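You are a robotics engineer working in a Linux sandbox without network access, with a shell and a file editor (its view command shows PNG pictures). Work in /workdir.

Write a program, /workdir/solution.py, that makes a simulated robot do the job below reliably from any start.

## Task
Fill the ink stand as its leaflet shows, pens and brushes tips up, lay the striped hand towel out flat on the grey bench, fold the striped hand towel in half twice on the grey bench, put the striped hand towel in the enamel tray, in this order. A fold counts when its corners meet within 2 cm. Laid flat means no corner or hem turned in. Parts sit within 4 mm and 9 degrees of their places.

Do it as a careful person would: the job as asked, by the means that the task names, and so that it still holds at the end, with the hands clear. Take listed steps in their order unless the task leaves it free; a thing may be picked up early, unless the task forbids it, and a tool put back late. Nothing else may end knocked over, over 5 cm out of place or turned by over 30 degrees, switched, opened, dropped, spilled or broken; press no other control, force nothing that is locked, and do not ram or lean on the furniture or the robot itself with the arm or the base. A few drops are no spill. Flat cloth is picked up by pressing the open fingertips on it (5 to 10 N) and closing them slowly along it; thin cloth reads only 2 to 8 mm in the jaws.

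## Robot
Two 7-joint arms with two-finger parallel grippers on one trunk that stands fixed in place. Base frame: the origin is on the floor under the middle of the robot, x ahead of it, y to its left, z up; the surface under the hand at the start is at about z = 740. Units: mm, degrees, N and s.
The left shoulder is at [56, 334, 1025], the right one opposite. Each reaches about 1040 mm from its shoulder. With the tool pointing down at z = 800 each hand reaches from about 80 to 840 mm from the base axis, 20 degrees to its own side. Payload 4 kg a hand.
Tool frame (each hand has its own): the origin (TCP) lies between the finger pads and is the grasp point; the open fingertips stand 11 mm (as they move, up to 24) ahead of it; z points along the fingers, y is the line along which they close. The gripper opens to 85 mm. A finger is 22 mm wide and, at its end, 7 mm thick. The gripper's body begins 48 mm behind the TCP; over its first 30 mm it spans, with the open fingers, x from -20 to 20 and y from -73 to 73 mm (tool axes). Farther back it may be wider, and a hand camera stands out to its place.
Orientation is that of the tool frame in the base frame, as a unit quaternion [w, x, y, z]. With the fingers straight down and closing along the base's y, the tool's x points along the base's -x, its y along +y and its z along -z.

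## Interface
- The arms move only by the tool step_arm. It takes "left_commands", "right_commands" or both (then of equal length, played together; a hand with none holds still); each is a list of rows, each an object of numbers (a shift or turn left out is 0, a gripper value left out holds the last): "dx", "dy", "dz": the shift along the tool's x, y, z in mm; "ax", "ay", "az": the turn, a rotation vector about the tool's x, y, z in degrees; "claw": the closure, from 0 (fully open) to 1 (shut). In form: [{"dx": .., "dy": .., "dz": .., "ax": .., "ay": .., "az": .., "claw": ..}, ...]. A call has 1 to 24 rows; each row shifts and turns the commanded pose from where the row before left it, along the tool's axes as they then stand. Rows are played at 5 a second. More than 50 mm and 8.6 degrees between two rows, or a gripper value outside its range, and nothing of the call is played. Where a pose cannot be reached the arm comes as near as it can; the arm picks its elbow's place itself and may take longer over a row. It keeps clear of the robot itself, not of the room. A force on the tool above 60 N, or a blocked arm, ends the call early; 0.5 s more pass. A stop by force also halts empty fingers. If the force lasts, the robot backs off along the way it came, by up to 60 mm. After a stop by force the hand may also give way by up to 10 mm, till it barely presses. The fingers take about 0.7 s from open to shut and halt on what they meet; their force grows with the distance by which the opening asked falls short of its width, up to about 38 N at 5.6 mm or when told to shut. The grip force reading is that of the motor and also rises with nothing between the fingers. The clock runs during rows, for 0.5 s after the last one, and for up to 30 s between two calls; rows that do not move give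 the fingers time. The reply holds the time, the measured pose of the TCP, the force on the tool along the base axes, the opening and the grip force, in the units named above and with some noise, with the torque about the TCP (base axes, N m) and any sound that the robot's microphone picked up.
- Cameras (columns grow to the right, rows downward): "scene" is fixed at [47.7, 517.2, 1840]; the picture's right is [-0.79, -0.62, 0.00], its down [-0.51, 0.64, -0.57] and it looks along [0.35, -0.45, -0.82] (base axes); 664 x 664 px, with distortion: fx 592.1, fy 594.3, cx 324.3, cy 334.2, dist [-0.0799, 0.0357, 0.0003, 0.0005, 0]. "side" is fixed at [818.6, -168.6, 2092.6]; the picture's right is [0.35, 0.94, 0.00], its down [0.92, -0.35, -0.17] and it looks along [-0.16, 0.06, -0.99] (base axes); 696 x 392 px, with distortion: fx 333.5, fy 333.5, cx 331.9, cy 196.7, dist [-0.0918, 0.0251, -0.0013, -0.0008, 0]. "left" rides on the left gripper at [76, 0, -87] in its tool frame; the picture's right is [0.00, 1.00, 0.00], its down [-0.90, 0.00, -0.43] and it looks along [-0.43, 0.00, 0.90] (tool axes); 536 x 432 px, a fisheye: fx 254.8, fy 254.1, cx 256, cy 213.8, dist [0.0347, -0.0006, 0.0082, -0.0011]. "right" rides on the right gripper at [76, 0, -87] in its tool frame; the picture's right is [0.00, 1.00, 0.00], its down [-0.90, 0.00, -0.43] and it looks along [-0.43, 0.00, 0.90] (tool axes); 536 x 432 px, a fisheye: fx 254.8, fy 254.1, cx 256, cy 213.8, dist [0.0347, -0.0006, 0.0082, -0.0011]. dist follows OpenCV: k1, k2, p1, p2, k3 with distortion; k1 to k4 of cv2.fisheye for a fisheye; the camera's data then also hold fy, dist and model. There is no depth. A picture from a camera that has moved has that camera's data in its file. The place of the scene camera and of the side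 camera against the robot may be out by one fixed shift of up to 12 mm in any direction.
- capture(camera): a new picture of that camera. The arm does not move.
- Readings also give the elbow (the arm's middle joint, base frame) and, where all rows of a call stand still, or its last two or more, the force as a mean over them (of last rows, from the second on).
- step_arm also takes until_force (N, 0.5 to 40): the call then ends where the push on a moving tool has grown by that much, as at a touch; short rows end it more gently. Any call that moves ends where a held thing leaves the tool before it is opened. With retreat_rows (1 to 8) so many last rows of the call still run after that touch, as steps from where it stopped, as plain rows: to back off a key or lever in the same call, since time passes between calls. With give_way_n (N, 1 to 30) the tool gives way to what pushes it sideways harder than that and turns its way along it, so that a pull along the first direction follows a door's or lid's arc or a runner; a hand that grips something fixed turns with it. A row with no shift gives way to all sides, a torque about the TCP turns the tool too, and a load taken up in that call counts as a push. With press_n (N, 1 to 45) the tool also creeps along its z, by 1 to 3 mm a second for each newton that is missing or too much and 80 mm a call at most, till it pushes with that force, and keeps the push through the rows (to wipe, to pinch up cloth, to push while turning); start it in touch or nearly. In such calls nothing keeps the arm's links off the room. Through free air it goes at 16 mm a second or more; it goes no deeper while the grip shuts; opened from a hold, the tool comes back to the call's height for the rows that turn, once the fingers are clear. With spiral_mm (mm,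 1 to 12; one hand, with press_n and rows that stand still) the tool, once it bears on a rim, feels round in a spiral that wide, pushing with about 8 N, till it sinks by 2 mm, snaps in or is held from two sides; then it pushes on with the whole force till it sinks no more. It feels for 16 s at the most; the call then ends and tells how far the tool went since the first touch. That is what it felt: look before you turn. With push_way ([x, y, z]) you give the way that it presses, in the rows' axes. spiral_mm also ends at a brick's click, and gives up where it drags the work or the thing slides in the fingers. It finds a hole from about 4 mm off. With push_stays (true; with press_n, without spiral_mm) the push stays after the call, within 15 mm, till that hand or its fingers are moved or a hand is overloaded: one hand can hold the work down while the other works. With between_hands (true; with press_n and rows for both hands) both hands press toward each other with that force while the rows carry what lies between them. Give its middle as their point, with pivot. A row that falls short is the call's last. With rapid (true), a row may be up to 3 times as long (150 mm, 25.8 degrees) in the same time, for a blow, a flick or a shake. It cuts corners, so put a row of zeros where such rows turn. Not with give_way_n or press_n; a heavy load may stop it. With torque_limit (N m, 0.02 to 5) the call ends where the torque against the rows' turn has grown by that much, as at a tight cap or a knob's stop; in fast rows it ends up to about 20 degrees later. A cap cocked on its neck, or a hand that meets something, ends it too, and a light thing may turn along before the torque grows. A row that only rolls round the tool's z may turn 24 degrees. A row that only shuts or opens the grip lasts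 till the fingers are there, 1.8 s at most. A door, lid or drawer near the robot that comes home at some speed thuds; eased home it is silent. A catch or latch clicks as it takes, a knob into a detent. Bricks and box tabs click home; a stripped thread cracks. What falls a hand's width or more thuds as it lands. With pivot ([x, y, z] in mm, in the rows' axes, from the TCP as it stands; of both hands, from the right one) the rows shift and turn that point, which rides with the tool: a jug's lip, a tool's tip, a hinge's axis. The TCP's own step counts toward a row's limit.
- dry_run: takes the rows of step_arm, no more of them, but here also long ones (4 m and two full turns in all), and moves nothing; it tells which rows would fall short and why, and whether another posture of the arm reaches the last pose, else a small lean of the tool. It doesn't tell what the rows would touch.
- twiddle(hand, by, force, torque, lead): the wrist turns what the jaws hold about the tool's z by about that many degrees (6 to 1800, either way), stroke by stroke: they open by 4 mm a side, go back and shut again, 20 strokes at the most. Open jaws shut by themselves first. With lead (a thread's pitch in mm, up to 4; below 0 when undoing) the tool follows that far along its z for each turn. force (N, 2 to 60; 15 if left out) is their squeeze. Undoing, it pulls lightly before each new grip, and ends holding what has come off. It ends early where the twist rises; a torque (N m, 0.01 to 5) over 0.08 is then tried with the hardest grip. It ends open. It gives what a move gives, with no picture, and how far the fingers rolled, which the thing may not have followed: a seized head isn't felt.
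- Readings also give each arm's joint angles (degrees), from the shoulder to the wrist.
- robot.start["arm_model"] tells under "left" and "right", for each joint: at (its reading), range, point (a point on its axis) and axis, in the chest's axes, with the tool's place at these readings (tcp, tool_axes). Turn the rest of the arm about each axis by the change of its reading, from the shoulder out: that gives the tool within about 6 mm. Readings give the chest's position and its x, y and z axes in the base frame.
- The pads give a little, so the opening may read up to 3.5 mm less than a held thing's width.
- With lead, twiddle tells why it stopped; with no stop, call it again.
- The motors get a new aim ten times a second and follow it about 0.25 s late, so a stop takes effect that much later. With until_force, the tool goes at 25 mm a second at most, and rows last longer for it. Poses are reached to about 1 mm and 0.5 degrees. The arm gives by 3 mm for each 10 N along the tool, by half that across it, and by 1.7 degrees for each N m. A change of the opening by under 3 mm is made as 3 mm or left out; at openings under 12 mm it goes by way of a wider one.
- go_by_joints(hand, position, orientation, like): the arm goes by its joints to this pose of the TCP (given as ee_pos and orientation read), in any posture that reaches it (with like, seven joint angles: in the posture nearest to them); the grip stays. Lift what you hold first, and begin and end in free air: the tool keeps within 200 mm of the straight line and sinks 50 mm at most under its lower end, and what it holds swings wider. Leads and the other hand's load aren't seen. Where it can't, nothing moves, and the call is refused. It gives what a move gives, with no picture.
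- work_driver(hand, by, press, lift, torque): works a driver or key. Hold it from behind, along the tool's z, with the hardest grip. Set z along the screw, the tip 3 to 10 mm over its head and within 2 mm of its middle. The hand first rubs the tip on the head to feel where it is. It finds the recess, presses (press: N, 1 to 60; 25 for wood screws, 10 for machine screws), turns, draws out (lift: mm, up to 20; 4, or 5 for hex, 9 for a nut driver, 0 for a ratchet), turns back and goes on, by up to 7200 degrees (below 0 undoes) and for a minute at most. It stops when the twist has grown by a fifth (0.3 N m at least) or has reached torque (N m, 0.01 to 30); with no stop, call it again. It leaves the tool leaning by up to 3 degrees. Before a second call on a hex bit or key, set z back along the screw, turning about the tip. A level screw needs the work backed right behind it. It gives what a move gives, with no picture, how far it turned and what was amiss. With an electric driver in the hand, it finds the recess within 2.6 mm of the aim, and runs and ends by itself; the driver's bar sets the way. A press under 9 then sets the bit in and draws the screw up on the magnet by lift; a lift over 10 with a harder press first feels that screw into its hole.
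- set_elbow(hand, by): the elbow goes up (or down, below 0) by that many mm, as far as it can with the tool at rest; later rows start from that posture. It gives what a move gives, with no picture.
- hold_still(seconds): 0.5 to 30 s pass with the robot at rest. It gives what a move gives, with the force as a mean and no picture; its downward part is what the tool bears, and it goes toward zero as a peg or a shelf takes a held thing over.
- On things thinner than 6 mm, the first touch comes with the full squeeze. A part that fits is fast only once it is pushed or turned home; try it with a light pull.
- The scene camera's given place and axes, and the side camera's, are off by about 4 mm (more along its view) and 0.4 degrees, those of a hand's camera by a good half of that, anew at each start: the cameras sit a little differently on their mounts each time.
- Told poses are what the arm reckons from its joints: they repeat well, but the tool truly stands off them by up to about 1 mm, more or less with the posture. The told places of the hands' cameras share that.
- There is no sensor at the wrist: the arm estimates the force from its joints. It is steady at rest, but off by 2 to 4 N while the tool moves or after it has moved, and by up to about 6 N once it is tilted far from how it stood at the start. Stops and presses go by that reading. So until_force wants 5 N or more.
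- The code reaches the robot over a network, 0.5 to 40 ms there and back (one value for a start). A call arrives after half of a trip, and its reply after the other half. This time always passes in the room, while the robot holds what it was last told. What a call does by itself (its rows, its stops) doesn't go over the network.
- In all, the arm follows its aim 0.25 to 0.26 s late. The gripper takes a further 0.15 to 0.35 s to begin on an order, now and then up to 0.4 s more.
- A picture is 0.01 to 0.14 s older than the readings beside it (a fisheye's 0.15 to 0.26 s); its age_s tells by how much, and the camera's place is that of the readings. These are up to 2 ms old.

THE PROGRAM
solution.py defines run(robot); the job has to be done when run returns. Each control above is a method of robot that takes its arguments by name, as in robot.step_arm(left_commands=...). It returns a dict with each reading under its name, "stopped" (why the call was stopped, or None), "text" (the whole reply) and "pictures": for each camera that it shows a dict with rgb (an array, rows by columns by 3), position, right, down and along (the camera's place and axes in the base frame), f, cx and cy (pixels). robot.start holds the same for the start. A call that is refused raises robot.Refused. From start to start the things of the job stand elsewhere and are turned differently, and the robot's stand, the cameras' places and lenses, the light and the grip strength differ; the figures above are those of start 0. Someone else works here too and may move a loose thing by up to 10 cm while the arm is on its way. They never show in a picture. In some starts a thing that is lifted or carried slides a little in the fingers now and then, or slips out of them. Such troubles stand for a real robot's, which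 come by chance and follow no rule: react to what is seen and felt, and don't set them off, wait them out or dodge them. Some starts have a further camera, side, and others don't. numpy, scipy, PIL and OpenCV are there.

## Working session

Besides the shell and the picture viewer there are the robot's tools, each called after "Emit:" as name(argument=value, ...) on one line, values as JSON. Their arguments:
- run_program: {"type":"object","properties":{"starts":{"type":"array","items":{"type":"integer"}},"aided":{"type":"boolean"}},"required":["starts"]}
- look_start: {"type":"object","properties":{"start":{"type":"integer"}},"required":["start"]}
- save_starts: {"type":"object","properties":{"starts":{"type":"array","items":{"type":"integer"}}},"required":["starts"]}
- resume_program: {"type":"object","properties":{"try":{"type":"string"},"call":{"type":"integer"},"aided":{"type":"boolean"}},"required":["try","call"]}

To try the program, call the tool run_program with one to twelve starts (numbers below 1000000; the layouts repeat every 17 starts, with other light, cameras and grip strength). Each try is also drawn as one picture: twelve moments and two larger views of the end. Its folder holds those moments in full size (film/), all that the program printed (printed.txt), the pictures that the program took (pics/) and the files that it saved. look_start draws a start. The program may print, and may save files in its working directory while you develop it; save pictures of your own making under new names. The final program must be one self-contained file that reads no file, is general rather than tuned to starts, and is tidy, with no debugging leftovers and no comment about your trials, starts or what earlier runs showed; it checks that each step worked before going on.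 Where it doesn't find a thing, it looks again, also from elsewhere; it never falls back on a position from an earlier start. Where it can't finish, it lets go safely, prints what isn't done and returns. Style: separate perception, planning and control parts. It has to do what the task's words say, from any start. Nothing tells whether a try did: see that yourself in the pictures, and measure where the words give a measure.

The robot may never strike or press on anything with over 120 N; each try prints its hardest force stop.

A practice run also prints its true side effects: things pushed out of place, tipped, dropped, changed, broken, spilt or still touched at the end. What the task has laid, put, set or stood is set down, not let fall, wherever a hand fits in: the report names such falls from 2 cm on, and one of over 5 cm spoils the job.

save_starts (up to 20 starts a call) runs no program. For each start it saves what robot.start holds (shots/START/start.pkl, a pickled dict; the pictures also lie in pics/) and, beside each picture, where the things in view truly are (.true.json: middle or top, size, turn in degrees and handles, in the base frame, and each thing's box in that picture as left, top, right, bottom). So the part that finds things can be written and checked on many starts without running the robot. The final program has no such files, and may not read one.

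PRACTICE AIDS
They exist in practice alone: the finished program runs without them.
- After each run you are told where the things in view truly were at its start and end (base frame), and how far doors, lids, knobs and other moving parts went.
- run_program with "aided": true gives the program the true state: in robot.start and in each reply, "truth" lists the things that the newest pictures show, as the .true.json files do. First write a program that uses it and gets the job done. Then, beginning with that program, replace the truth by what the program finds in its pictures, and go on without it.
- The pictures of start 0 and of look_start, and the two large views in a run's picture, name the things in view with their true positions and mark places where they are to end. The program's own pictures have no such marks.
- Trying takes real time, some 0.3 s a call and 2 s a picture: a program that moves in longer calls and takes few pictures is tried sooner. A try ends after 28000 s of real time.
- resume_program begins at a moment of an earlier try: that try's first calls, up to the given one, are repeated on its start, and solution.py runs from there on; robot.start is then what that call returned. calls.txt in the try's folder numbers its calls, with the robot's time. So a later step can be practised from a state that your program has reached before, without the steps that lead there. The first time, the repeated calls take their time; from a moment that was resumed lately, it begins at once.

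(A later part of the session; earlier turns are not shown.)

```bash
cd /workdir; cat src/b1_view.py; cat src/b4_towel.py
```

```text
# --------------------------------------------------------------------------------------
# Perception: pictures
# --------------------------------------------------------------------------------------

def box_points(low, high, steps=2):
    axes = [np.linspace(a, b, steps) for a, b in zip(low, high)]
    return np.stack(np.meshgrid(*axes), -1).reshape(-1, 3)


def gripper_parts(opening):
    """Convex pieces that cover the gripper, in its tool frame."""
    half, tip = opening / 2, FINGER_REACH + 2.0 - 13.0 * (opening / 85.0) ** 3
    parts = [box_points((-30, -32, -80), (30, 32, -60), 5), box_points((-20, -20, -60), (20, 20, -48), 5)]
    for sign in (1, -1):
        pad = box_points((-13, half - 2, tip - 42), (13, half + 11, tip), 3)
        knuckle = box_points((-15, half, tip - 56), (15, half + 30, tip - 36), 3)
        root = box_points((-20, 8, -72), (20, 48 + half * 0.6, -56), 3)
        parts += [piece * [1, sign, 1] for piece in (pad, np.vstack([knuckle, root]))]
    return parts


def disc(radius):
    size = 2 * int(round(radius)) + 1
    return cv2.getStructuringElement(cv2.MORPH_ELLIPSE, (size, size))


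def grown(mask, radius):
    return cv2.dilate(mask.astype(np.uint8), disc(radius)) > 0


def shrunk(mask, radius):
    return cv2.erode(mask.astype(np.uint8), disc(radius)) > 0


def closed(mask, radius):
    return shrunk(grown(mask, radius), radius)


def opened(mask, radius):
    return grown(shrunk(mask, radius), radius)


def blobs(mask, least=1):
    """The connected pieces of a mask with at least so many pixels, largest first."""
    count, labels, stats, _ = cv2.connectedComponentsWithStats(mask.astype(np.uint8))
    areas = stats[:, cv2.CC_STAT_AREA]
    return [labels == i for i in sorted(range(1, count), key=lambda i: -areas[i]) if areas[i] >= least]


def hull_of(mask):
    filled = np.zeros(mask.shape, np.uint8)
    if mask.any():
        cv2.fillConvexPoly(filled, cv2.convexHull(cv2.findNonZero(mask.astype(np.uint8))), 1)
    return filled > 0


class View:
    """A hand camera's picture, with its colours taken relative to the bench.

    `tones` holds for each pixel the log brightness, log red/green and log blue/green, all
    zero on the bench, so they do not depend on the light or on the camera's colour cast.
    """

    def __init__(self, picture, tool, opening, mount_error=None, bench_tone=None):
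        self.tool = tool
        self.focal = np.array([picture["f"], picture["fy"]], float)
        self.centre = np.array([picture["cx"], picture["cy"]], float)
        self.dist = np.array(picture["dist"], float)
        axes = np.array([picture["right"], picture["down"], picture["along"]], float).T
        self.told = Pose(np.array(picture["position"], float), axes)
        self.camera = self.corrected(np.zeros(6) if mount_error is None else mount_error)
        self.rgb = np.asarray(picture["rgb"])
        self.valid = self._unobstructed(opening)
        self.tones, self.bench_tone = self._relative_tones(bench_tone)

    def corrected(self, mount_error):
        """The camera's frame, given the shift and turn of its mount (camera axes)."""
        return Pose(self.told.place(mount_error[:3]), self.told.axes @ turn(mount_error[3:]))

    def project(self, points, camera=None):
        local = (camera or self.camera).local(points)
        radius = np.hypot(local[..., 0], local[..., 1]) + 1e-9
        angle = np.arctan2(radius, local[..., 2])
        bent = angle * np.polyval([*self.dist[::-1], 1.0], angle * angle)
        return local[..., :2] * (bent / radius)[..., None] * self.focal + self.centre

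    def rays(self, pixels):
        plane = (np.asarray(pixels, float) - self.centre) / self.focal
        bent = np.linalg.norm(plane, axis=-1) + 1e-9
        angle = bent.copy()
        for _ in range(4):
            angle = bent / np.polyval([*self.dist[::-1], 1.0], angle * angle)
        local = np.concatenate([plane * (np.sin(angle) / bent)[..., None], np.cos(angle)[..., None]], -1)
        return local @ self.camera.axes.T

    def on_level(self, pixels, z):
        """Where the rays of these pixels meet the level z."""
        rays = self.rays(pixels)
        return self.camera.point + rays * ((z - self.camera.point[2]) / np.minimum(rays[..., 2], -1e-3))[..., None]

    @staticmethod
    def sample(image, pixels):
        pixels = np.asarray(pixels, np.float32)
        grid = pixels if pixels.ndim == 3 else pixels.reshape(1, -1, 2)
        values = cv2.remap(image, grid[..., 0], grid[..., 1], cv2.INTER_LINEAR)
        return values.reshape(pixels.shape[:-1] + image.shape[2:])

    def sees(self, pixels):
        return self.sample(self.valid.astype(np.uint8) * 255, pixels) > 250

    def _unobstructed(self, opening):
        rows, columns = np.indices(self.rgb.shape[:2])
        inside = np.hypot((columns - self.centre[0]) / self.focal[0], (rows - self.centre[1]) / self.focal[1]) < 1.1
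        mask = inside.astype(np.uint8)
        for part in gripper_parts(opening):
            cv2.fillConvexPoly(mask, cv2.convexHull(np.int32(self.project(self.tool.place(part)))), 0)
        return shrunk(mask, 3)

    def _relative_tones(self, bench_tone):
        logs = np.log(cv2.GaussianBlur(self.rgb.astype(np.float32), (0, 0), 0.7) + 6.0)
        tones = np.stack([logs.mean(-1), logs[..., 0] - logs[..., 1], logs[..., 2] - logs[..., 1]], -1)
        pixels = np.stack(np.meshgrid(np.arange(0, logs.shape[1], 5), np.arange(0, logs.shape[0], 5)), -1).reshape(-1, 2)
        ground = self.on_level(pixels, BENCH_Z)
        pixels = pixels[self.valid[pixels[:, 1], pixels[:, 0]] & (ground[:, 0] > 230) & (ground[:, 0] < 900)
                        & (np.abs(ground[:, 1] + 100) < 600)]
        samples = cv2.blur(tones, (5, 5))[pixels[:, 1], pixels[:, 0]]
        if bench_tone is None:
            seeds = samples[::max(1, len(samples) // 200)]
            votes = (np.abs(samples[None] - seeds[:, None]) < [0.15, 0.03, 0.03]).all(-1).sum(1)
            bench_tone = seeds[votes.argmax()]
        bench = (np.abs(samples - bench_tone) < [0.45, 0.05, 0.05]).all(-1)
        if bench.sum() < 150:
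            return (tones - bench_tone).astype(np.float32), bench_tone

        def terms(u, v):
            u, v = (u - self.centre[0]) / self.focal[0], (v - self.centre[1]) / self.focal[1]
            return np.stack([np.ones_like(u), u, v, u * u, u * v, v * v], -1)

        design, bright = terms(pixels[:, 0], pixels[:, 1]), samples[:, 0]
        shading = np.array([np.median(bright[bench]), 0, 0, 0, 0, 0])
        for width in (0.25, 0.12, 0.08):
            use = bench & (np.abs(bright - design @ shading) < width)
            shading = np.linalg.solve(design[use].T @ design[use] + np.diag([1e-6] + [2.0] * 5), design[use].T @ bright[use])
        bench_tone = np.median(samples[use], 0)
        rows, columns = np.indices(logs.shape[:2])
        tones[..., 0] -= terms(columns, rows) @ shading
        tones[..., 1:] -= bench_tone[1:]
        return tones.astype(np.float32), bench_tone


class Plan:
    """Views redrawn as seen from above at one level; each cell comes from the nearest camera."""

    def __init__(self, views, low, high, z, cell):
        self.low, self.cell, self.z = np.array(low, float), cell, z
        rows, columns = np.indices(np.ceil((np.array(high) - self.low) / cell).astype(int))
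        self.xy = np.stack([rows, columns], -1) * cell + self.low
        points = np.concatenate([self.xy, np.full(rows.shape + (1,), z)], -1)
        self.tones = np.zeros(rows.shape + (3,), np.float32)
        self.slant = np.full(rows.shape, np.inf)
        for view in views:
            pixels = view.project(points)
            slant = np.linalg.norm(self.xy - view.camera.point[:2], axis=-1) / (view.camera.point[2] - z)
            better = view.sees(pixels) & (slant < self.slant)
            self.tones[better] = view.sample(view.tones, pixels)[better]
            self.slant[better] = slant[better]
        self.seen = np.isfinite(self.slant)

    @classmethod
    def around(cls, views, middle, reach, z, cell):
        middle = np.asarray(middle, float)[:2]
        return cls(views, middle - reach, middle + reach, z, cell)

    def cells(self, xy):
        """Points as (column, row), the order that OpenCV uses."""
        return ((np.asarray(xy, float)[..., :2] - self.low) / self.cell)[..., ::-1]

    def points(self, cells):
        return np.asarray(cells, float)[..., ::-1] * self.cell + self.low

    def values(self, image, xy):
        return View.sample(image.astype(np.float32), self.cells(xy))

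    def area(self, mask):
        return float(mask.sum()) * self.cell ** 2

    def inside(self, outline):
        mask = np.zeros(self.seen.shape, np.uint8)
        cv2.fillPoly(mask, [np.int32(np.round(self.cells(outline)))], 1)
        return mask > 0

    def near(self, point, radius):
        return np.linalg.norm(self.xy - np.asarray(point, float)[:2], axis=-1) < radius

    def rectangle(self, mask):
        """Middle, heading of the long side, length and width of the least rectangle around a mask."""
        middle, (first, second), angle = cv2.minAreaRect(self.xy[mask].astype(np.float32))
        if first < second:
            first, second, angle = second, first, angle + 90.0
        return np.array(middle), wrap(angle, 180.0), first + self.cell, second + self.cell



# --------------------------------------------------------------------------------------
# Perception: the towel
# --------------------------------------------------------------------------------------

TOWEL_LENGTH, TOWEL_WIDTH = 354.0, 256.0
STRIPE_PERIOD, STRIPE_WIDTH = 44.4, 8.0
CLOTH_Z = BENCH_Z + 1.5


@dataclass
class Corner:
    """A corner of the towel with the ways of its two hems. Stripes run along the short hem; at one end one lies on it."""
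    point: np.ndarray
    long: np.ndarray
    short: np.ndarray
    striped: bool
    score: float
    height: float = 0.0
    free: float = 0.0

    def inside(self, along_long, along_short):
        return self.point + self.long * along_long + self.short * along_short


def grid(first, second):
    return np.stack(np.meshgrid(first, second), -1).reshape(-1, 2).astype(float)


class Cloth:
    """The towel as it shows in one view, seen from above at the level where it lies."""

    def __init__(self, view, scene, middle, level=CLOTH_Z, tray=False):
        self.view = view
        self.plan = plan = Plan([view], middle - [240.0, 330.0], middle + [240.0, 330.0], level, 1.0)
        light, red, blue = np.moveaxis(plan.tones, -1, 0)
        self.stripe = np.clip((blue - red - 0.08) / 0.3, 0.0, 1.0) * (red < 0.0) * (blue + red < 0.2)
        cream = np.maximum((red - blue - 0.03) / 0.08, (light - 0.06) / 0.14) * (red < 0.14) * (blue > -0.17) * (light > -0.7)
        self.cover = np.clip(np.maximum(cream, 2.0 * self.stripe), 0.0, 1.0)
        other = ~plan.seen | (plan.xy[..., 0] < scene.front - 14.0)
        if scene.tray is not None and not tray:
            other |= plan.inside(footprint(scene.tray, TRAY_SIZE + 16.0))
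        if scene.stand is not None:
            other |= plan.inside(footprint(scene.stand, STAND_SIZE + 2.0))
        other |= scene.resample(scene.behind, plan)
        pieces = blobs(opened(closed((self.cover > 0.5) & ~other, 3), 3), 2500)
        self.mask = max(pieces, key=lambda piece: self.stripe[piece].sum(), default=np.zeros_like(other))
        self.mask = ndimage.binary_fill_holes(self.mask)
        self.cover = np.where(shrunk(self.mask, 3), 1.0, self.cover * grown(self.mask, 4)).astype(np.float32)
        self.hidden = grown(other, 2)

    @property
    def area(self):
        return self.plan.area(self.mask)

    def covers(self, points):
        return bool((self.plan.values(self.mask, points) > 0.5).all())

    def outline(self):
        contours, _ = cv2.findContours(self.mask.astype(np.uint8), cv2.RETR_EXTERNAL, cv2.CHAIN_APPROX_NONE)
        return self.plan.points(max(contours, key=len)[:, 0]) if contours else np.zeros((0, 2))

    def tips(self):
        """Points a little inside the ends that stick out farthest, and last the middle."""
        core = self.plan.xy[shrunk(self.mask, 13)]
        if len(core) == 0:
            return []
        middle, tips = core.mean(0), []
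        ends = [core[np.argmax(core @ way(angle))] for angle in range(0, 360, 15)]
        for end in sorted(ends, key=lambda end: -distance(end, middle)):
            if all(distance(end, tip) > 50.0 for tip in tips):
                tips.append(end)
        return tips + [core[np.linalg.norm(core - middle, axis=1).argmin()]]

    def corner_scores(self, points, longs, shorts, striped):
        """How well bare bench, cloth and stripes lie around each of these would-be corners, from 0 to 1."""
        def mean(image, offsets):
            return self.plan.values(image, points[:, None] + offsets[:, :1] * longs[:, None] + offsets[:, 1:] * shorts[:, None]).mean(1)

        along, across = np.arange(2.0, 31.0, 4.0), np.arange(4.0, 27.0, 5.0)
        first = 0.0 if striped else STRIPE_PERIOD - STRIPE_WIDTH
        bare = 1.0 - np.maximum(self.cover, 0.5 * self.hidden)
        score = mean(bare, grid(along, [-2.5, -6.0])) * mean(bare, grid([-2.5, -6.0], along))
        score *= mean(self.cover, grid(along, [2.0, 5.0])) * mean(self.cover, grid([2.0, 5.0], along))
        score *= 1.0 - mean(self.stripe, grid(np.arange(13.0 if striped else 4.0, 31.0, 3.0), across))
        return score * (0.35 + 0.65 * mean(self.stripe, grid([first + 2.5, first + 5.5], across)))

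    def free_hem(self, corner):
        """How far from a corner its short hem runs along bare bench, with no other layer over it."""
        along = np.arange(6.0, 80.0, 2.0)
        first = 0.0 if corner.striped else STRIPE_PERIOD - STRIPE_WIDTH

        def most(image, offsets):
            return np.max([self.plan.values(image, corner.inside(offset, along[:, None])) for offset in offsets], 0)

        clear = (most(1.0 - self.cover, (-4.0, -8.0, -12.0)) > 0.5) & (most(self.stripe, first + np.arange(-6.0, 15.0, 3.0)) > 0.4)
        return float(along[np.argmin(np.r_[clear[:-1], False])])

    def best_corner(self, point, inward, reach, swing, kinds):
        """The likeliest corner near a point, with its bisector near the heading `inward`."""
        best = None
        for step, turn_step in ((2.0, 5.0), (0.7, 1.7)):
            steps, angles = np.arange(-reach, reach + 0.1, step), inward + np.arange(-swing, swing + 0.1, turn_step)
            points = np.repeat(point + grid(steps, steps), len(angles), 0)
            angles = np.tile(angles, len(steps) ** 2)
            for striped, sense in kinds:
                longs, shorts = way(angles - 45.0 * sense).T, way(angles + 45.0 * sense).T
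                scores = self.corner_scores(points, longs, shorts, striped)
                index = scores.argmax()
                if best is None or scores[index] > best.score:
                    best = Corner(points[index], longs[index], shorts[index], striped, float(scores[index]))
            point, inward, reach, swing, kinds = best.point, heading(best.long + best.short), 1.4, 3.4, [kind_of(best)]
        return best

    def corners(self, least=0.25):
        """The corners that lie free on the bench, the clearest first."""
        outline, found = self.outline(), []
        before, after = np.roll(outline, 16, 0) - outline, np.roll(outline, -16, 0) - outline
        bend = (before * after).sum(1) / (np.linalg.norm(before, axis=1) * np.linalg.norm(after, axis=1) + 1e-6)
        convex = self.plan.values(self.mask, outline + (before + after) / 4) > 0.5 if len(outline) else []
        for index in np.flatnonzero((bend > -0.62) & (bend == ndimage.maximum_filter1d(bend, 21, mode="wrap")) & convex):
            inward = heading(unit(before[index]) + unit(after[index]))
            corner = self.best_corner(outline[index] - way(inward), inward, 6.0, 20.0, [(striped, sense) for striped in (True, False) for sense in (1, -1)])
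            if corner.score > least and all(distance(corner.point, other.point) > 12.0 for other in found):
                found.append(corner)
        return sorted(found, key=lambda corner: -corner.score)


def kind_of(corner):
    return corner.striped, int(np.sign(wrap(heading(corner.short) - heading(corner.long))))


def seen_twice(first, second, corner):
    """The corner where two views agree on it: one that stands off the bench shows at different places in them."""
    near, far = first.view.camera.point, second.view.camera.point
    best = None
    for height in np.arange(0.0, 56.0, 5.0):
        point = near + (at(corner.point, CLOTH_Z) - near) * (1.0 - height / (near[2] - CLOTH_Z))
        shown = far + (point - far) * (far[2] - CLOTH_Z) / (far[2] - point[2])
        other = second.best_corner(shown[:2], heading(corner.long + corner.short), 2.0, 5.0, [kind_of(corner)])
        if best is None or other.score > best.score:
            best = other
    rays = np.array([near - at(corner.point, CLOTH_Z), far - at(best.point, CLOTH_Z)])
    slopes = rays[:, :2] / rays[:, 2:]
    height = float(np.clip((best.point - corner.point) @ (slopes[0] - slopes[1]) / np.sum((slopes[0] - slopes[1]) ** 2), 0.0, 60.0))
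    point = corner.point + slopes[0] * height if height > 9.0 else (corner.point + best.point) / 2
    return Corner(point, corner.long, corner.short, corner.striped, (corner.score + best.score) / 2, height, first.free_hem(corner))


def flat_frame(cloth, corners):
    """The frame of the towel (x along its stripes) if all four corners lie out and nothing is turned in; else None."""
    corners = [corner for corner in corners if corner.score > 0.55 and corner.height < 12.0][:4]
    if len(corners) < 4 or cloth.area < 0.95 * TOWEL_LENGTH * TOWEL_WIDTH:
        return None
    points = np.array([corner.point for corner in corners])
    middle, angle, _, _ = cloth.plan.rectangle(cloth.mask)
    frame = level_frame(points.mean(0), BENCH_Z, wrap(angle - 90.0, 180.0))
    local = frame.local(np.c_[points, np.zeros(4)])[:, :2]
    return frame if np.abs(np.abs(local) - [TOWEL_WIDTH / 2, TOWEL_LENGTH / 2]).max() < 8.0 else None


def corner_merit(corner):
    """How sure a pinch there is to take this corner and nothing else."""
    return corner.score + min(corner.free, 50.0) / 100.0
```

```bash
cd /workdir; cat src/d_hands.py; cat src/e1_work.py; cat src/b3_scene.py; cat tl.py
```

```text
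# --------------------------------------------------------------------------------------
# Control: the arms
# --------------------------------------------------------------------------------------

class Hands:
    """Plays paths of tool poses on the arms and keeps track of the commanded poses."""

    ROWS_PER_CALL = 24

    def __init__(self, robot):
        self.robot = robot
        self.reading = robot.start
        self.arms = {hand: Arm(robot.start, hand) for hand in HANDS}
        self.aim = {hand: self.pose(hand) for hand in HANDS}

    def pose(self, hand):
        w, x, y, z = self.reading[hand + "_orientation"]
        return Pose(np.array(self.reading[hand + "_ee_pos"], float), Rotation.from_quat([x, y, z, w]).as_matrix())

    def joints(self, hand):
        return np.array(self.reading[hand + "_joint angles"], float)

    def opening(self, hand):
        return float(self.reading[hand + "_gripper_width"])

    def force(self, hand):
        return np.array(self.reading[hand + "_wrist_force"], float)

    def picture(self, camera):
        return self.robot.capture(camera=camera)["pictures"][camera]

    def rest(self, seconds=0.5):
        self.reading = {**self.reading, **self.robot.hold_still(seconds=seconds)}

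    def forget_press(self, hands):
        """After a press the commanded pose is not known; in free air it is the measured one."""
        for hand in hands:
            self.aim[hand] = Pose(self.pose(hand).point, self.aim[hand].axes)

    def swing(self, hand, goal, joints):
        """Go by the joints into a posture, in as many parts as keep each near a straight line."""
        arm, first = self.arms[hand], self.joints(hand)
        bulge = np.linalg.norm(arm.links((first + joints) / 2)[0].point - (self.aim[hand].point + goal.point) / 2)
        parts = 1 + int(np.sqrt(bulge / 95.0))
        for part in range(1, parts + 1):
            like = first + (joints - first) * part / parts
            pose = goal if part == parts else arm.links(like)[0]
            x, y, z, w = Rotation.from_matrix(pose.axes).as_quat().tolist()
            try:
                reply = self.robot.go_by_joints(hand=hand, position=pose.point.tolist(), orientation=[w, x, y, z], like=like.tolist())
            except self.robot.Refused:
                continue
            self.reading = {**self.reading, **reply}
            self.aim[hand] = self.pose(hand)
            if reply["stopped"]:
                return

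    def play(self, paths, openings=None, **options):
        """Play one pose per row for each hand in `paths`; return why it stopped, or None."""
        length = len(next(iter(paths.values())))
        for first in range(0, length, self.ROWS_PER_CALL):
            commands = {}
            for hand, path in paths.items():
                rows = []
                for index in range(first, min(length, first + self.ROWS_PER_CALL)):
                    last, pose = self.aim[hand], path[index]
                    swing = Rotation.from_matrix(last.axes.T @ pose.axes).as_rotvec(degrees=True)
                    row = dict(zip(("dx", "dy", "dz", "ax", "ay", "az"), map(float, [*last.local(pose.point), *swing])))
                    if openings is not None:
                        row["claw"] = float(np.clip(1.0 - openings[index] / 85.0, 0.0, 1.0))
                    rows.append(row)
                    self.aim[hand] = pose
                commands[hand + "_commands"] = rows
            self.reading = self.robot.step_arm(**commands, **options)
            stopped = self.reading["stopped"] or ("out of reach" if "out of reach" in self.reading["text"] else None)
            for hand in paths:
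                if stopped:
                    self.aim[hand] = self.pose(hand)
                elif "press_n" in options:
                    self.aim[hand] = Pose(self.pose(hand).point, self.aim[hand].axes)
            if stopped:
                return stopped
        return None

    def follow(self, routes, step=45.0, opening=None, **options):
        """Go through waypoints in straight lines; the hands pass theirs at the same time."""
        paths = {hand: [] for hand in routes}
        last = dict(self.aim)
        for waypoints in zip(*routes.values()):
            goals = dict(zip(routes, waypoints))
            rows = max(rows_needed(hand, last[hand], goals[hand], step) for hand in routes)
            for hand in routes:
                paths[hand] += line_of(hand, last[hand], goals[hand], rows)
            last.update(goals)
        length = len(next(iter(paths.values())))
        return self.play(paths, None if opening is None else [opening] * length, **options)

    def move(self, hand, *waypoints, **options):
        return self.follow({hand: waypoints}, **options)

    def stay(self, hands, rows, opening=None, **options):
        paths = {hand: [self.aim[hand]] * rows for hand in hands}
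        return self.play(paths, None if opening is None else [opening] * rows, **options)


class Unfinished(Exception):
    """A step of the job could not be done."""


class Worker:
    """Looking and moving about over the bench, for all steps of the job."""

    PARKED = {"left": Pose(np.array([380.0, 490.0, 1080.0]), tool_axes(-20.0)),
              "right": Pose(np.array([420.0, -390.0, 1080.0]), tool_axes(15.0))}

    def __init__(self, robot):
        self.hands = Hands(robot)
        self.mount_error = {hand: np.zeros(6) for hand in HANDS}
        self.bench_tone = {hand: None for hand in HANDS}
        self.scene = None

    def look(self, hand):
        """A picture is a little older than its readings, so the arm first comes to rest."""
        hands = self.hands
        hands.rest()
        view = View(hands.picture(hand), hands.pose(hand), hands.opening(hand), self.mount_error[hand], self.bench_tone[hand])
        if self.bench_tone[hand] is None:
            self.bench_tone[hand] = view.bench_tone
        return view

    def reach(self, hand, goal, relief, load=None, opening=None, then=()):
        """Go up as far as the things on the way ask for, across, and down; tell whether the hand arrived.

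        Where that, or the poses to come in `then`, would strain the arm, it crosses by its joints into a better posture.
        """
        hands, arm, start = self.hands, self.hands.arms[hand], self.hands.aim[hand]
        points = hand_points(85.0) if load is None else np.vstack([hand_points(40.0), load])
        level = crossing_level(hand, start, goal, relief, points)
        waypoints = [pose.at_height(level) for pose in (start, goal) if pose.point[2] < level] + [goal]
        strain = arm.strain(hands.joints(hand), path_through(hand, [start, *waypoints, *then]), relief.wall)
        route = swing_route(hand, arm, hands.joints(hand), start, [goal, *then], level, relief, points) if strain > 0.0 else None
        if strain > 0: note("strain", hand, strain, route and route[3], route and route[2])
        if route is not None and route[3] < strain - 2.0:
            leaving, arrival, joints, _ = route
            if leaving.point[2] > start.point[2] + 1.0:
                hands.move(hand, leaving)
            hands.swing(hand, arrival, joints)
            if distance(hands.aim[hand].point, goal.point) < 10.0 and angle_between(hands.aim[hand].axes[:, 2], goal.axes[:, 2]) < 5.0:
                waypoints = [goal]
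            else:
                waypoints = [hands.aim[hand].at_height(max(level, hands.aim[hand].point[2])), goal.at_height(max(level, goal.point[2])), goal]
        if len(waypoints) > 1 and strain > 0.0 and hands.move(hand, *waypoints[:-1], opening=opening):
            return False
        return hands.move(hand, *waypoints[-1 if strain > 0.0 else 0:], opening=opening) is None

    def make_way_for(self, hand, relief):
        other = "left" if hand == "right" else "right"
        if np.linalg.norm(self.hands.aim[other].point - self.PARKED[other].point) > 20.0:
            self.reach(other, self.PARKED[other], relief)

    def travel(self, hand, goal, relief, load=None, opening=None, then=()):
        """Move one hand with the other out of its way."""
        self.make_way_for(hand, relief)
        return self.reach(hand, goal, relief, load, opening, then)

    def look_down(self, hand, point, height, relief, **options):
        pose = viewpoint(hand, relief, point, height, **options)
        if pose is None:
            return None
        load = options.get("load")
        self.travel(hand, pose, relief, load, opening=85.0 if load is None else None)
        return self.look(hand)

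    def survey(self, aside=0.0):
        """Look over the whole bench from three places; `aside` shifts them for another try."""
        relief = Relief(self.scene)
        left, right, middle = (camera_above(hand, (x + 0.4 * aside, y + aside), 440.0, 0.0, 15.0)
                               for hand, x, y in (("left", 480.0, 280.0), ("right", 480.0, -350.0), ("right", 490.0, -70.0)))
        self.reach("right", right, relief, opening=85.0)
        self.reach("left", left, relief, opening=85.0)
        views = [self.look("left"), self.look("right")]
        self.travel("right", middle, relief)
        views.append(self.look("right"))
        self.scene = read_scene(views, self.scene.seated if self.scene else set())
        return self.scene

    def pinch(self, tools, opening, inward=None):
        """Press the open fingertips on the cloth and close them slowly; tell whether every hand has hold of it.

        `inward` gives for each hand a level shift, made while the jaws close.
        """
        hands, rows = self.hands, int(opening / 6.0) + 1
        hands.follow({hand: [tool] for hand, tool in tools.items()}, until_force=10.0)
        hands.stay(tools, 5, press_n=9.0)
        shares = np.arange(1, rows + 1) / rows
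        paths = {hand: [hands.aim[hand].shifted(at(inward[hand], 0.0) * share if inward else 0.0) for share in shares] for hand in tools}
        hands.play(paths, opening * (1.0 - shares), press_n=9.0)
        if max(hands.opening(hand) for hand in tools) > 4.5:
            hands.stay(tools, 4, opening=0.0, press_n=3.0)
        hands.follow({hand: [hands.aim[hand].shifted(UP * 12.0)] for hand in tools})
        hands.forget_press(tools)
        return all(0.5 < hands.opening(hand) < 18.0 for hand in tools)


@dataclass
class Scene:
    """What is known of the bench: from a survey, and from closer looks since."""
    plan: Plan
    bench: np.ndarray
    bare: np.ndarray
    front: float
    leaflet: Pose
    behind: np.ndarray
    stand: Pose
    board: Pose
    board_size: np.ndarray
    tray: Pose
    towel: np.ndarray = None
    spots: dict = field(default_factory=dict)
    seated: set = field(default_factory=set)

    def resample(self, mask, plan):
        return self.plan.values(mask, plan.xy) > 0.5

    def furniture(self, plan, tray=True):
        """Mask in another plan of all that cannot be the towel on the bench."""
        mask = ~self.resample(self.bench & ~self.behind, plan)
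        if self.board is not None:
            mask |= plan.inside(footprint(self.board, self.board_size + 4.0)) & ~coloured(plan, "stripe") & (plan.tones[..., 2] < -0.15)
        if tray and self.tray is not None:
            mask |= plan.inside(footprint(self.tray, TRAY_SIZE + 14.0))
        return mask

    def floor_under(self, xy):
        for frame, size, z in ((self.stand, STAND_SIZE, STAND_TOP), (self.board, self.board_size, BOARD_TOP), (self.tray, TRAY_SIZE, TRAY_FLOOR)):
            if frame is not None and (np.abs(frame.local(at(xy, 0.0))[:2]) < size / 2).all():
                return z
        return BENCH_Z

    def towel_middle(self):
        return None if self.towel is None else self.plan.xy[self.towel].mean(0)

    def towel_seen(self, cloth):
        """Where the towel lay before, the bench is bare now."""
        if self.towel is not None:
            self.bare |= grown(self.towel, 8) & self.bench
        mask = cloth.plan.values(cloth.mask, self.plan.xy) > 0.5
        self.towel = mask if mask.any() else None

    def seat_of(self, part, turned=0.0):
        return level_frame(self.stand.place(at(part.seat, 0.0)), SEAT_Z, self.stand.yaw + turned)


SURVEY_LOW, SURVEY_HIGH = (150.0, -860.0), (1000.0, 580.0)


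def read_scene(views, seated):
    """Make a Scene from views that cover the bench."""
    plan = Plan(views, SURVEY_LOW, SURVEY_HIGH, BENCH_Z + 20.0, 2.0)
    ground = Plan(views, SURVEY_LOW, SURVEY_HIGH, BENCH_Z, 2.0)
    top = blobs(opened(closed(coloured(ground, "bench"), 2), 6), 1)[0]
    bench = hull_of(top)
    middle = np.abs(ground.xy[0, :, 1] - np.median(ground.xy[top][:, 1])) < 300.0
    front = float(np.median(ground.xy[top[:, middle].argmax(0), 0, 0]))
    bench &= ground.xy[..., 0] >= front
    leaflet, behind = find_leaflet(plan)
    board, board_size = find_board(plan)
    shaded = (np.abs(plan.tones[..., 1:]) < 0.06).all(-1) & (plan.tones[..., 0] < 0.15) & (plan.tones[..., 0] > -0.4)
    scene = Scene(plan, bench, closed(shaded & plan.seen, 3) & bench, front, leaflet, behind, find_stand(plan, behind),
                  board, board_size, find_tray(plan, behind | ~grown(bench, 20)), seated=seated)
    scene.towel = find_towel(plan, scene.furniture(plan))
    for part in PARTS:
        if part not in seated:
            scene.spots[part] = loose_spots(part, views, scene, SURVEY_LOW, SURVEY_HIGH)
    return scene


def loose_spots(part, views, scene, low, high):
    """Places on the bench where a part may be; those on the stand or the towel come last."""
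    spots = part_spots(part, views, low, high, lambda plan: ~scene.resample(shrunk(scene.bench, 5) & ~scene.behind, plan))
    inner = shrunk(scene.towel, 8) if scene.towel is not None else np.zeros_like(scene.bench)

    def doubt(spot):
        return (scene.floor_under(spot) == STAND_TOP) + float(scene.plan.values(inner, spot))

    return sorted(spots, key=doubt)


def shows_seated(view, scene, part):
    """Whether the part shows where its seat would put it."""
    seat = scene.seat_of(part)
    if part.shape is POT:
        found = fit_pot([view], seat.point[:2], (SEAT_Z,))
        return found is not None and distance(found.point, seat.point) < 5.0
    points = np.outer(np.arange(60.0, 101.0, 4.0), UP) if part.shape is PEN else ring_points(6.0, BOTTLE.height)
    pixels = view.project(seat.place(points))
    light, red, blue = view.sample(view.tones, pixels).T
    if part.colour == "black":
        return bool(np.mean((np.abs(red - 0.03) < 0.1) & (light < 0.0)) > 0.7)
    return bool(view.sample(grown(coloured(view, part.colour), 1).astype(np.float32), pixels).mean() > 0.6)


import glob,pickle,json,os,sys,re
from PIL import Image
for _f in ['a_head']+sorted(os.path.basename(f)[:-3] for f in glob.glob('/workdir/src/[bc][0-9]*.py')): exec(compile(open('/workdir/src/%s.py'%_f).read(),_f,'exec'))
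np.set_printoptions(precision=2,suppress=True,linewidth=220)
def caps(run,start):
    d='/workdir/runs/%03d_start%d/'%(run,start)
    P=sorted(f for f in glob.glob(d+'pics/*.png') if '/000_' not in f); C=sorted(glob.glob(d+'cap*.pkl'),key=lambda f:int(re.findall(r'cap(\d+)',f)[0]))
    P=sorted(P,key=lambda f:int(os.path.basename(f).split('_')[0]))[-len(C):] if C else []
    out=[]
    for p,c in zip(P,C):
        r=pickle.load(open(c,'rb')); r['file']=p; r['hand']=p.split('_')[-1][:-4]; r['n']=int(re.findall(r'cap(\d+)',c)[0]); r['T']={t['name']:t for t in r['truth'] or []}; out.append(r)
    return out
def mkview(r,bench=None,mount=None):
    pic=json.load(open(r['file'].replace('.png','.json'))); pic['rgb']=np.array(Image.open(r['file']).convert('RGB')); h=r['hand']
    w,x,y,z=r[h+'_orientation']
    v=View(pic,Pose(np.array(r[h+'_ee_pos']),Rotation.from_quat([x,y,z,w]).as_matrix()),r[h+'_gripper_width'],r.get('mount') if mount is None else mount,r.get('bench') if bench is None else bench); v.rec=r; return v
def views(run,start,want=None):
    B={}; out=[]
    for r in caps(run,start):
        if r['hand'] not in HANDS: continue
        if want and r['hand'] in B and not want(r): continue
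        v=mkview(r,B.get(r['hand'])); B.setdefault(r['hand'],v.bench_tone)
        if not want or want(r): out.append(v)
    return out
def tone_rgb(t):
    g=t[...,0]-(t[...,1]+t[...,2])/3; return np.uint8(np.clip(np.exp(np.stack([g+t[...,1],g,g+t[...,2]],-1))*125,0,255))
def show(ims,out='/workdir/v/a.png',cols=4,flip=False):
    ims=[i[::-1,::-1] if flip else i for i in ims]
    h=max(i.shape[0] for i in ims); w=max(i.shape[1] for i in ims); W=np.zeros((h*((len(ims)+cols-1)//cols),w*cols,3),np.uint8)
    for k,i in enumerate(ims): W[k//cols*h:k//cols*h+i.shape[0],k%cols*w:k%cols*w+i.shape[1]]=i
    Image.fromarray(W).save(out)
S13=[0,1,2,3,4,7,8,10,12,13,14,16]
def rawview(png,opening=85.0):
    pic=json.load(open(png.replace('.png','.json'))); pic['rgb']=np.array(Image.open(png).convert('RGB'))
    C=np.array([pic['right'],pic['down'],pic['along']]).T; M=np.array([[0,1,0],[-.9026,0,-.4305],[-.4305,0,.9026]]).T; R=C@M.T
    return View(pic,Pose(np.array(pic['position'])-R@CAMERA_MOUNT,R),opening)
def draw(C,corners,truth=None,size=None):
    im=np.ascontiguousarray(tone_rgb(C.plan.tones)); P=C.plan; q=lambda p:tuple(int(round(a)) for a in P.cells(p))
    for p in C.outline()[::2]: im[q(p)[1],q(p)[0]]=(255,255,0)
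    for c in corners:
        col=(255,0,0) if c.striped else (0,200,0)
        cv2.line(im,q(c.point),q(c.point+c.long*40),col,2); cv2.line(im,q(c.point),q(c.point+c.short*20),col,2)
    if truth is not None:
        for i,p in enumerate(truth): cv2.circle(im,q(C.view.on_level(C.view.project(np.array(p)),P.z)),4,[(255,0,0),(0,160,0),(255,0,255),(0,0,0)][i],1)
    im=np.ascontiguousarray(im[::-1,::-1]); H,W=im.shape[:2]
    for c in corners: u,v=q(c.point); cv2.putText(im,'%d h%d'%(c.score*100,c.height),(W-u+5,H-v-5),0,0.45,(255,255,0),1)
    return im
```

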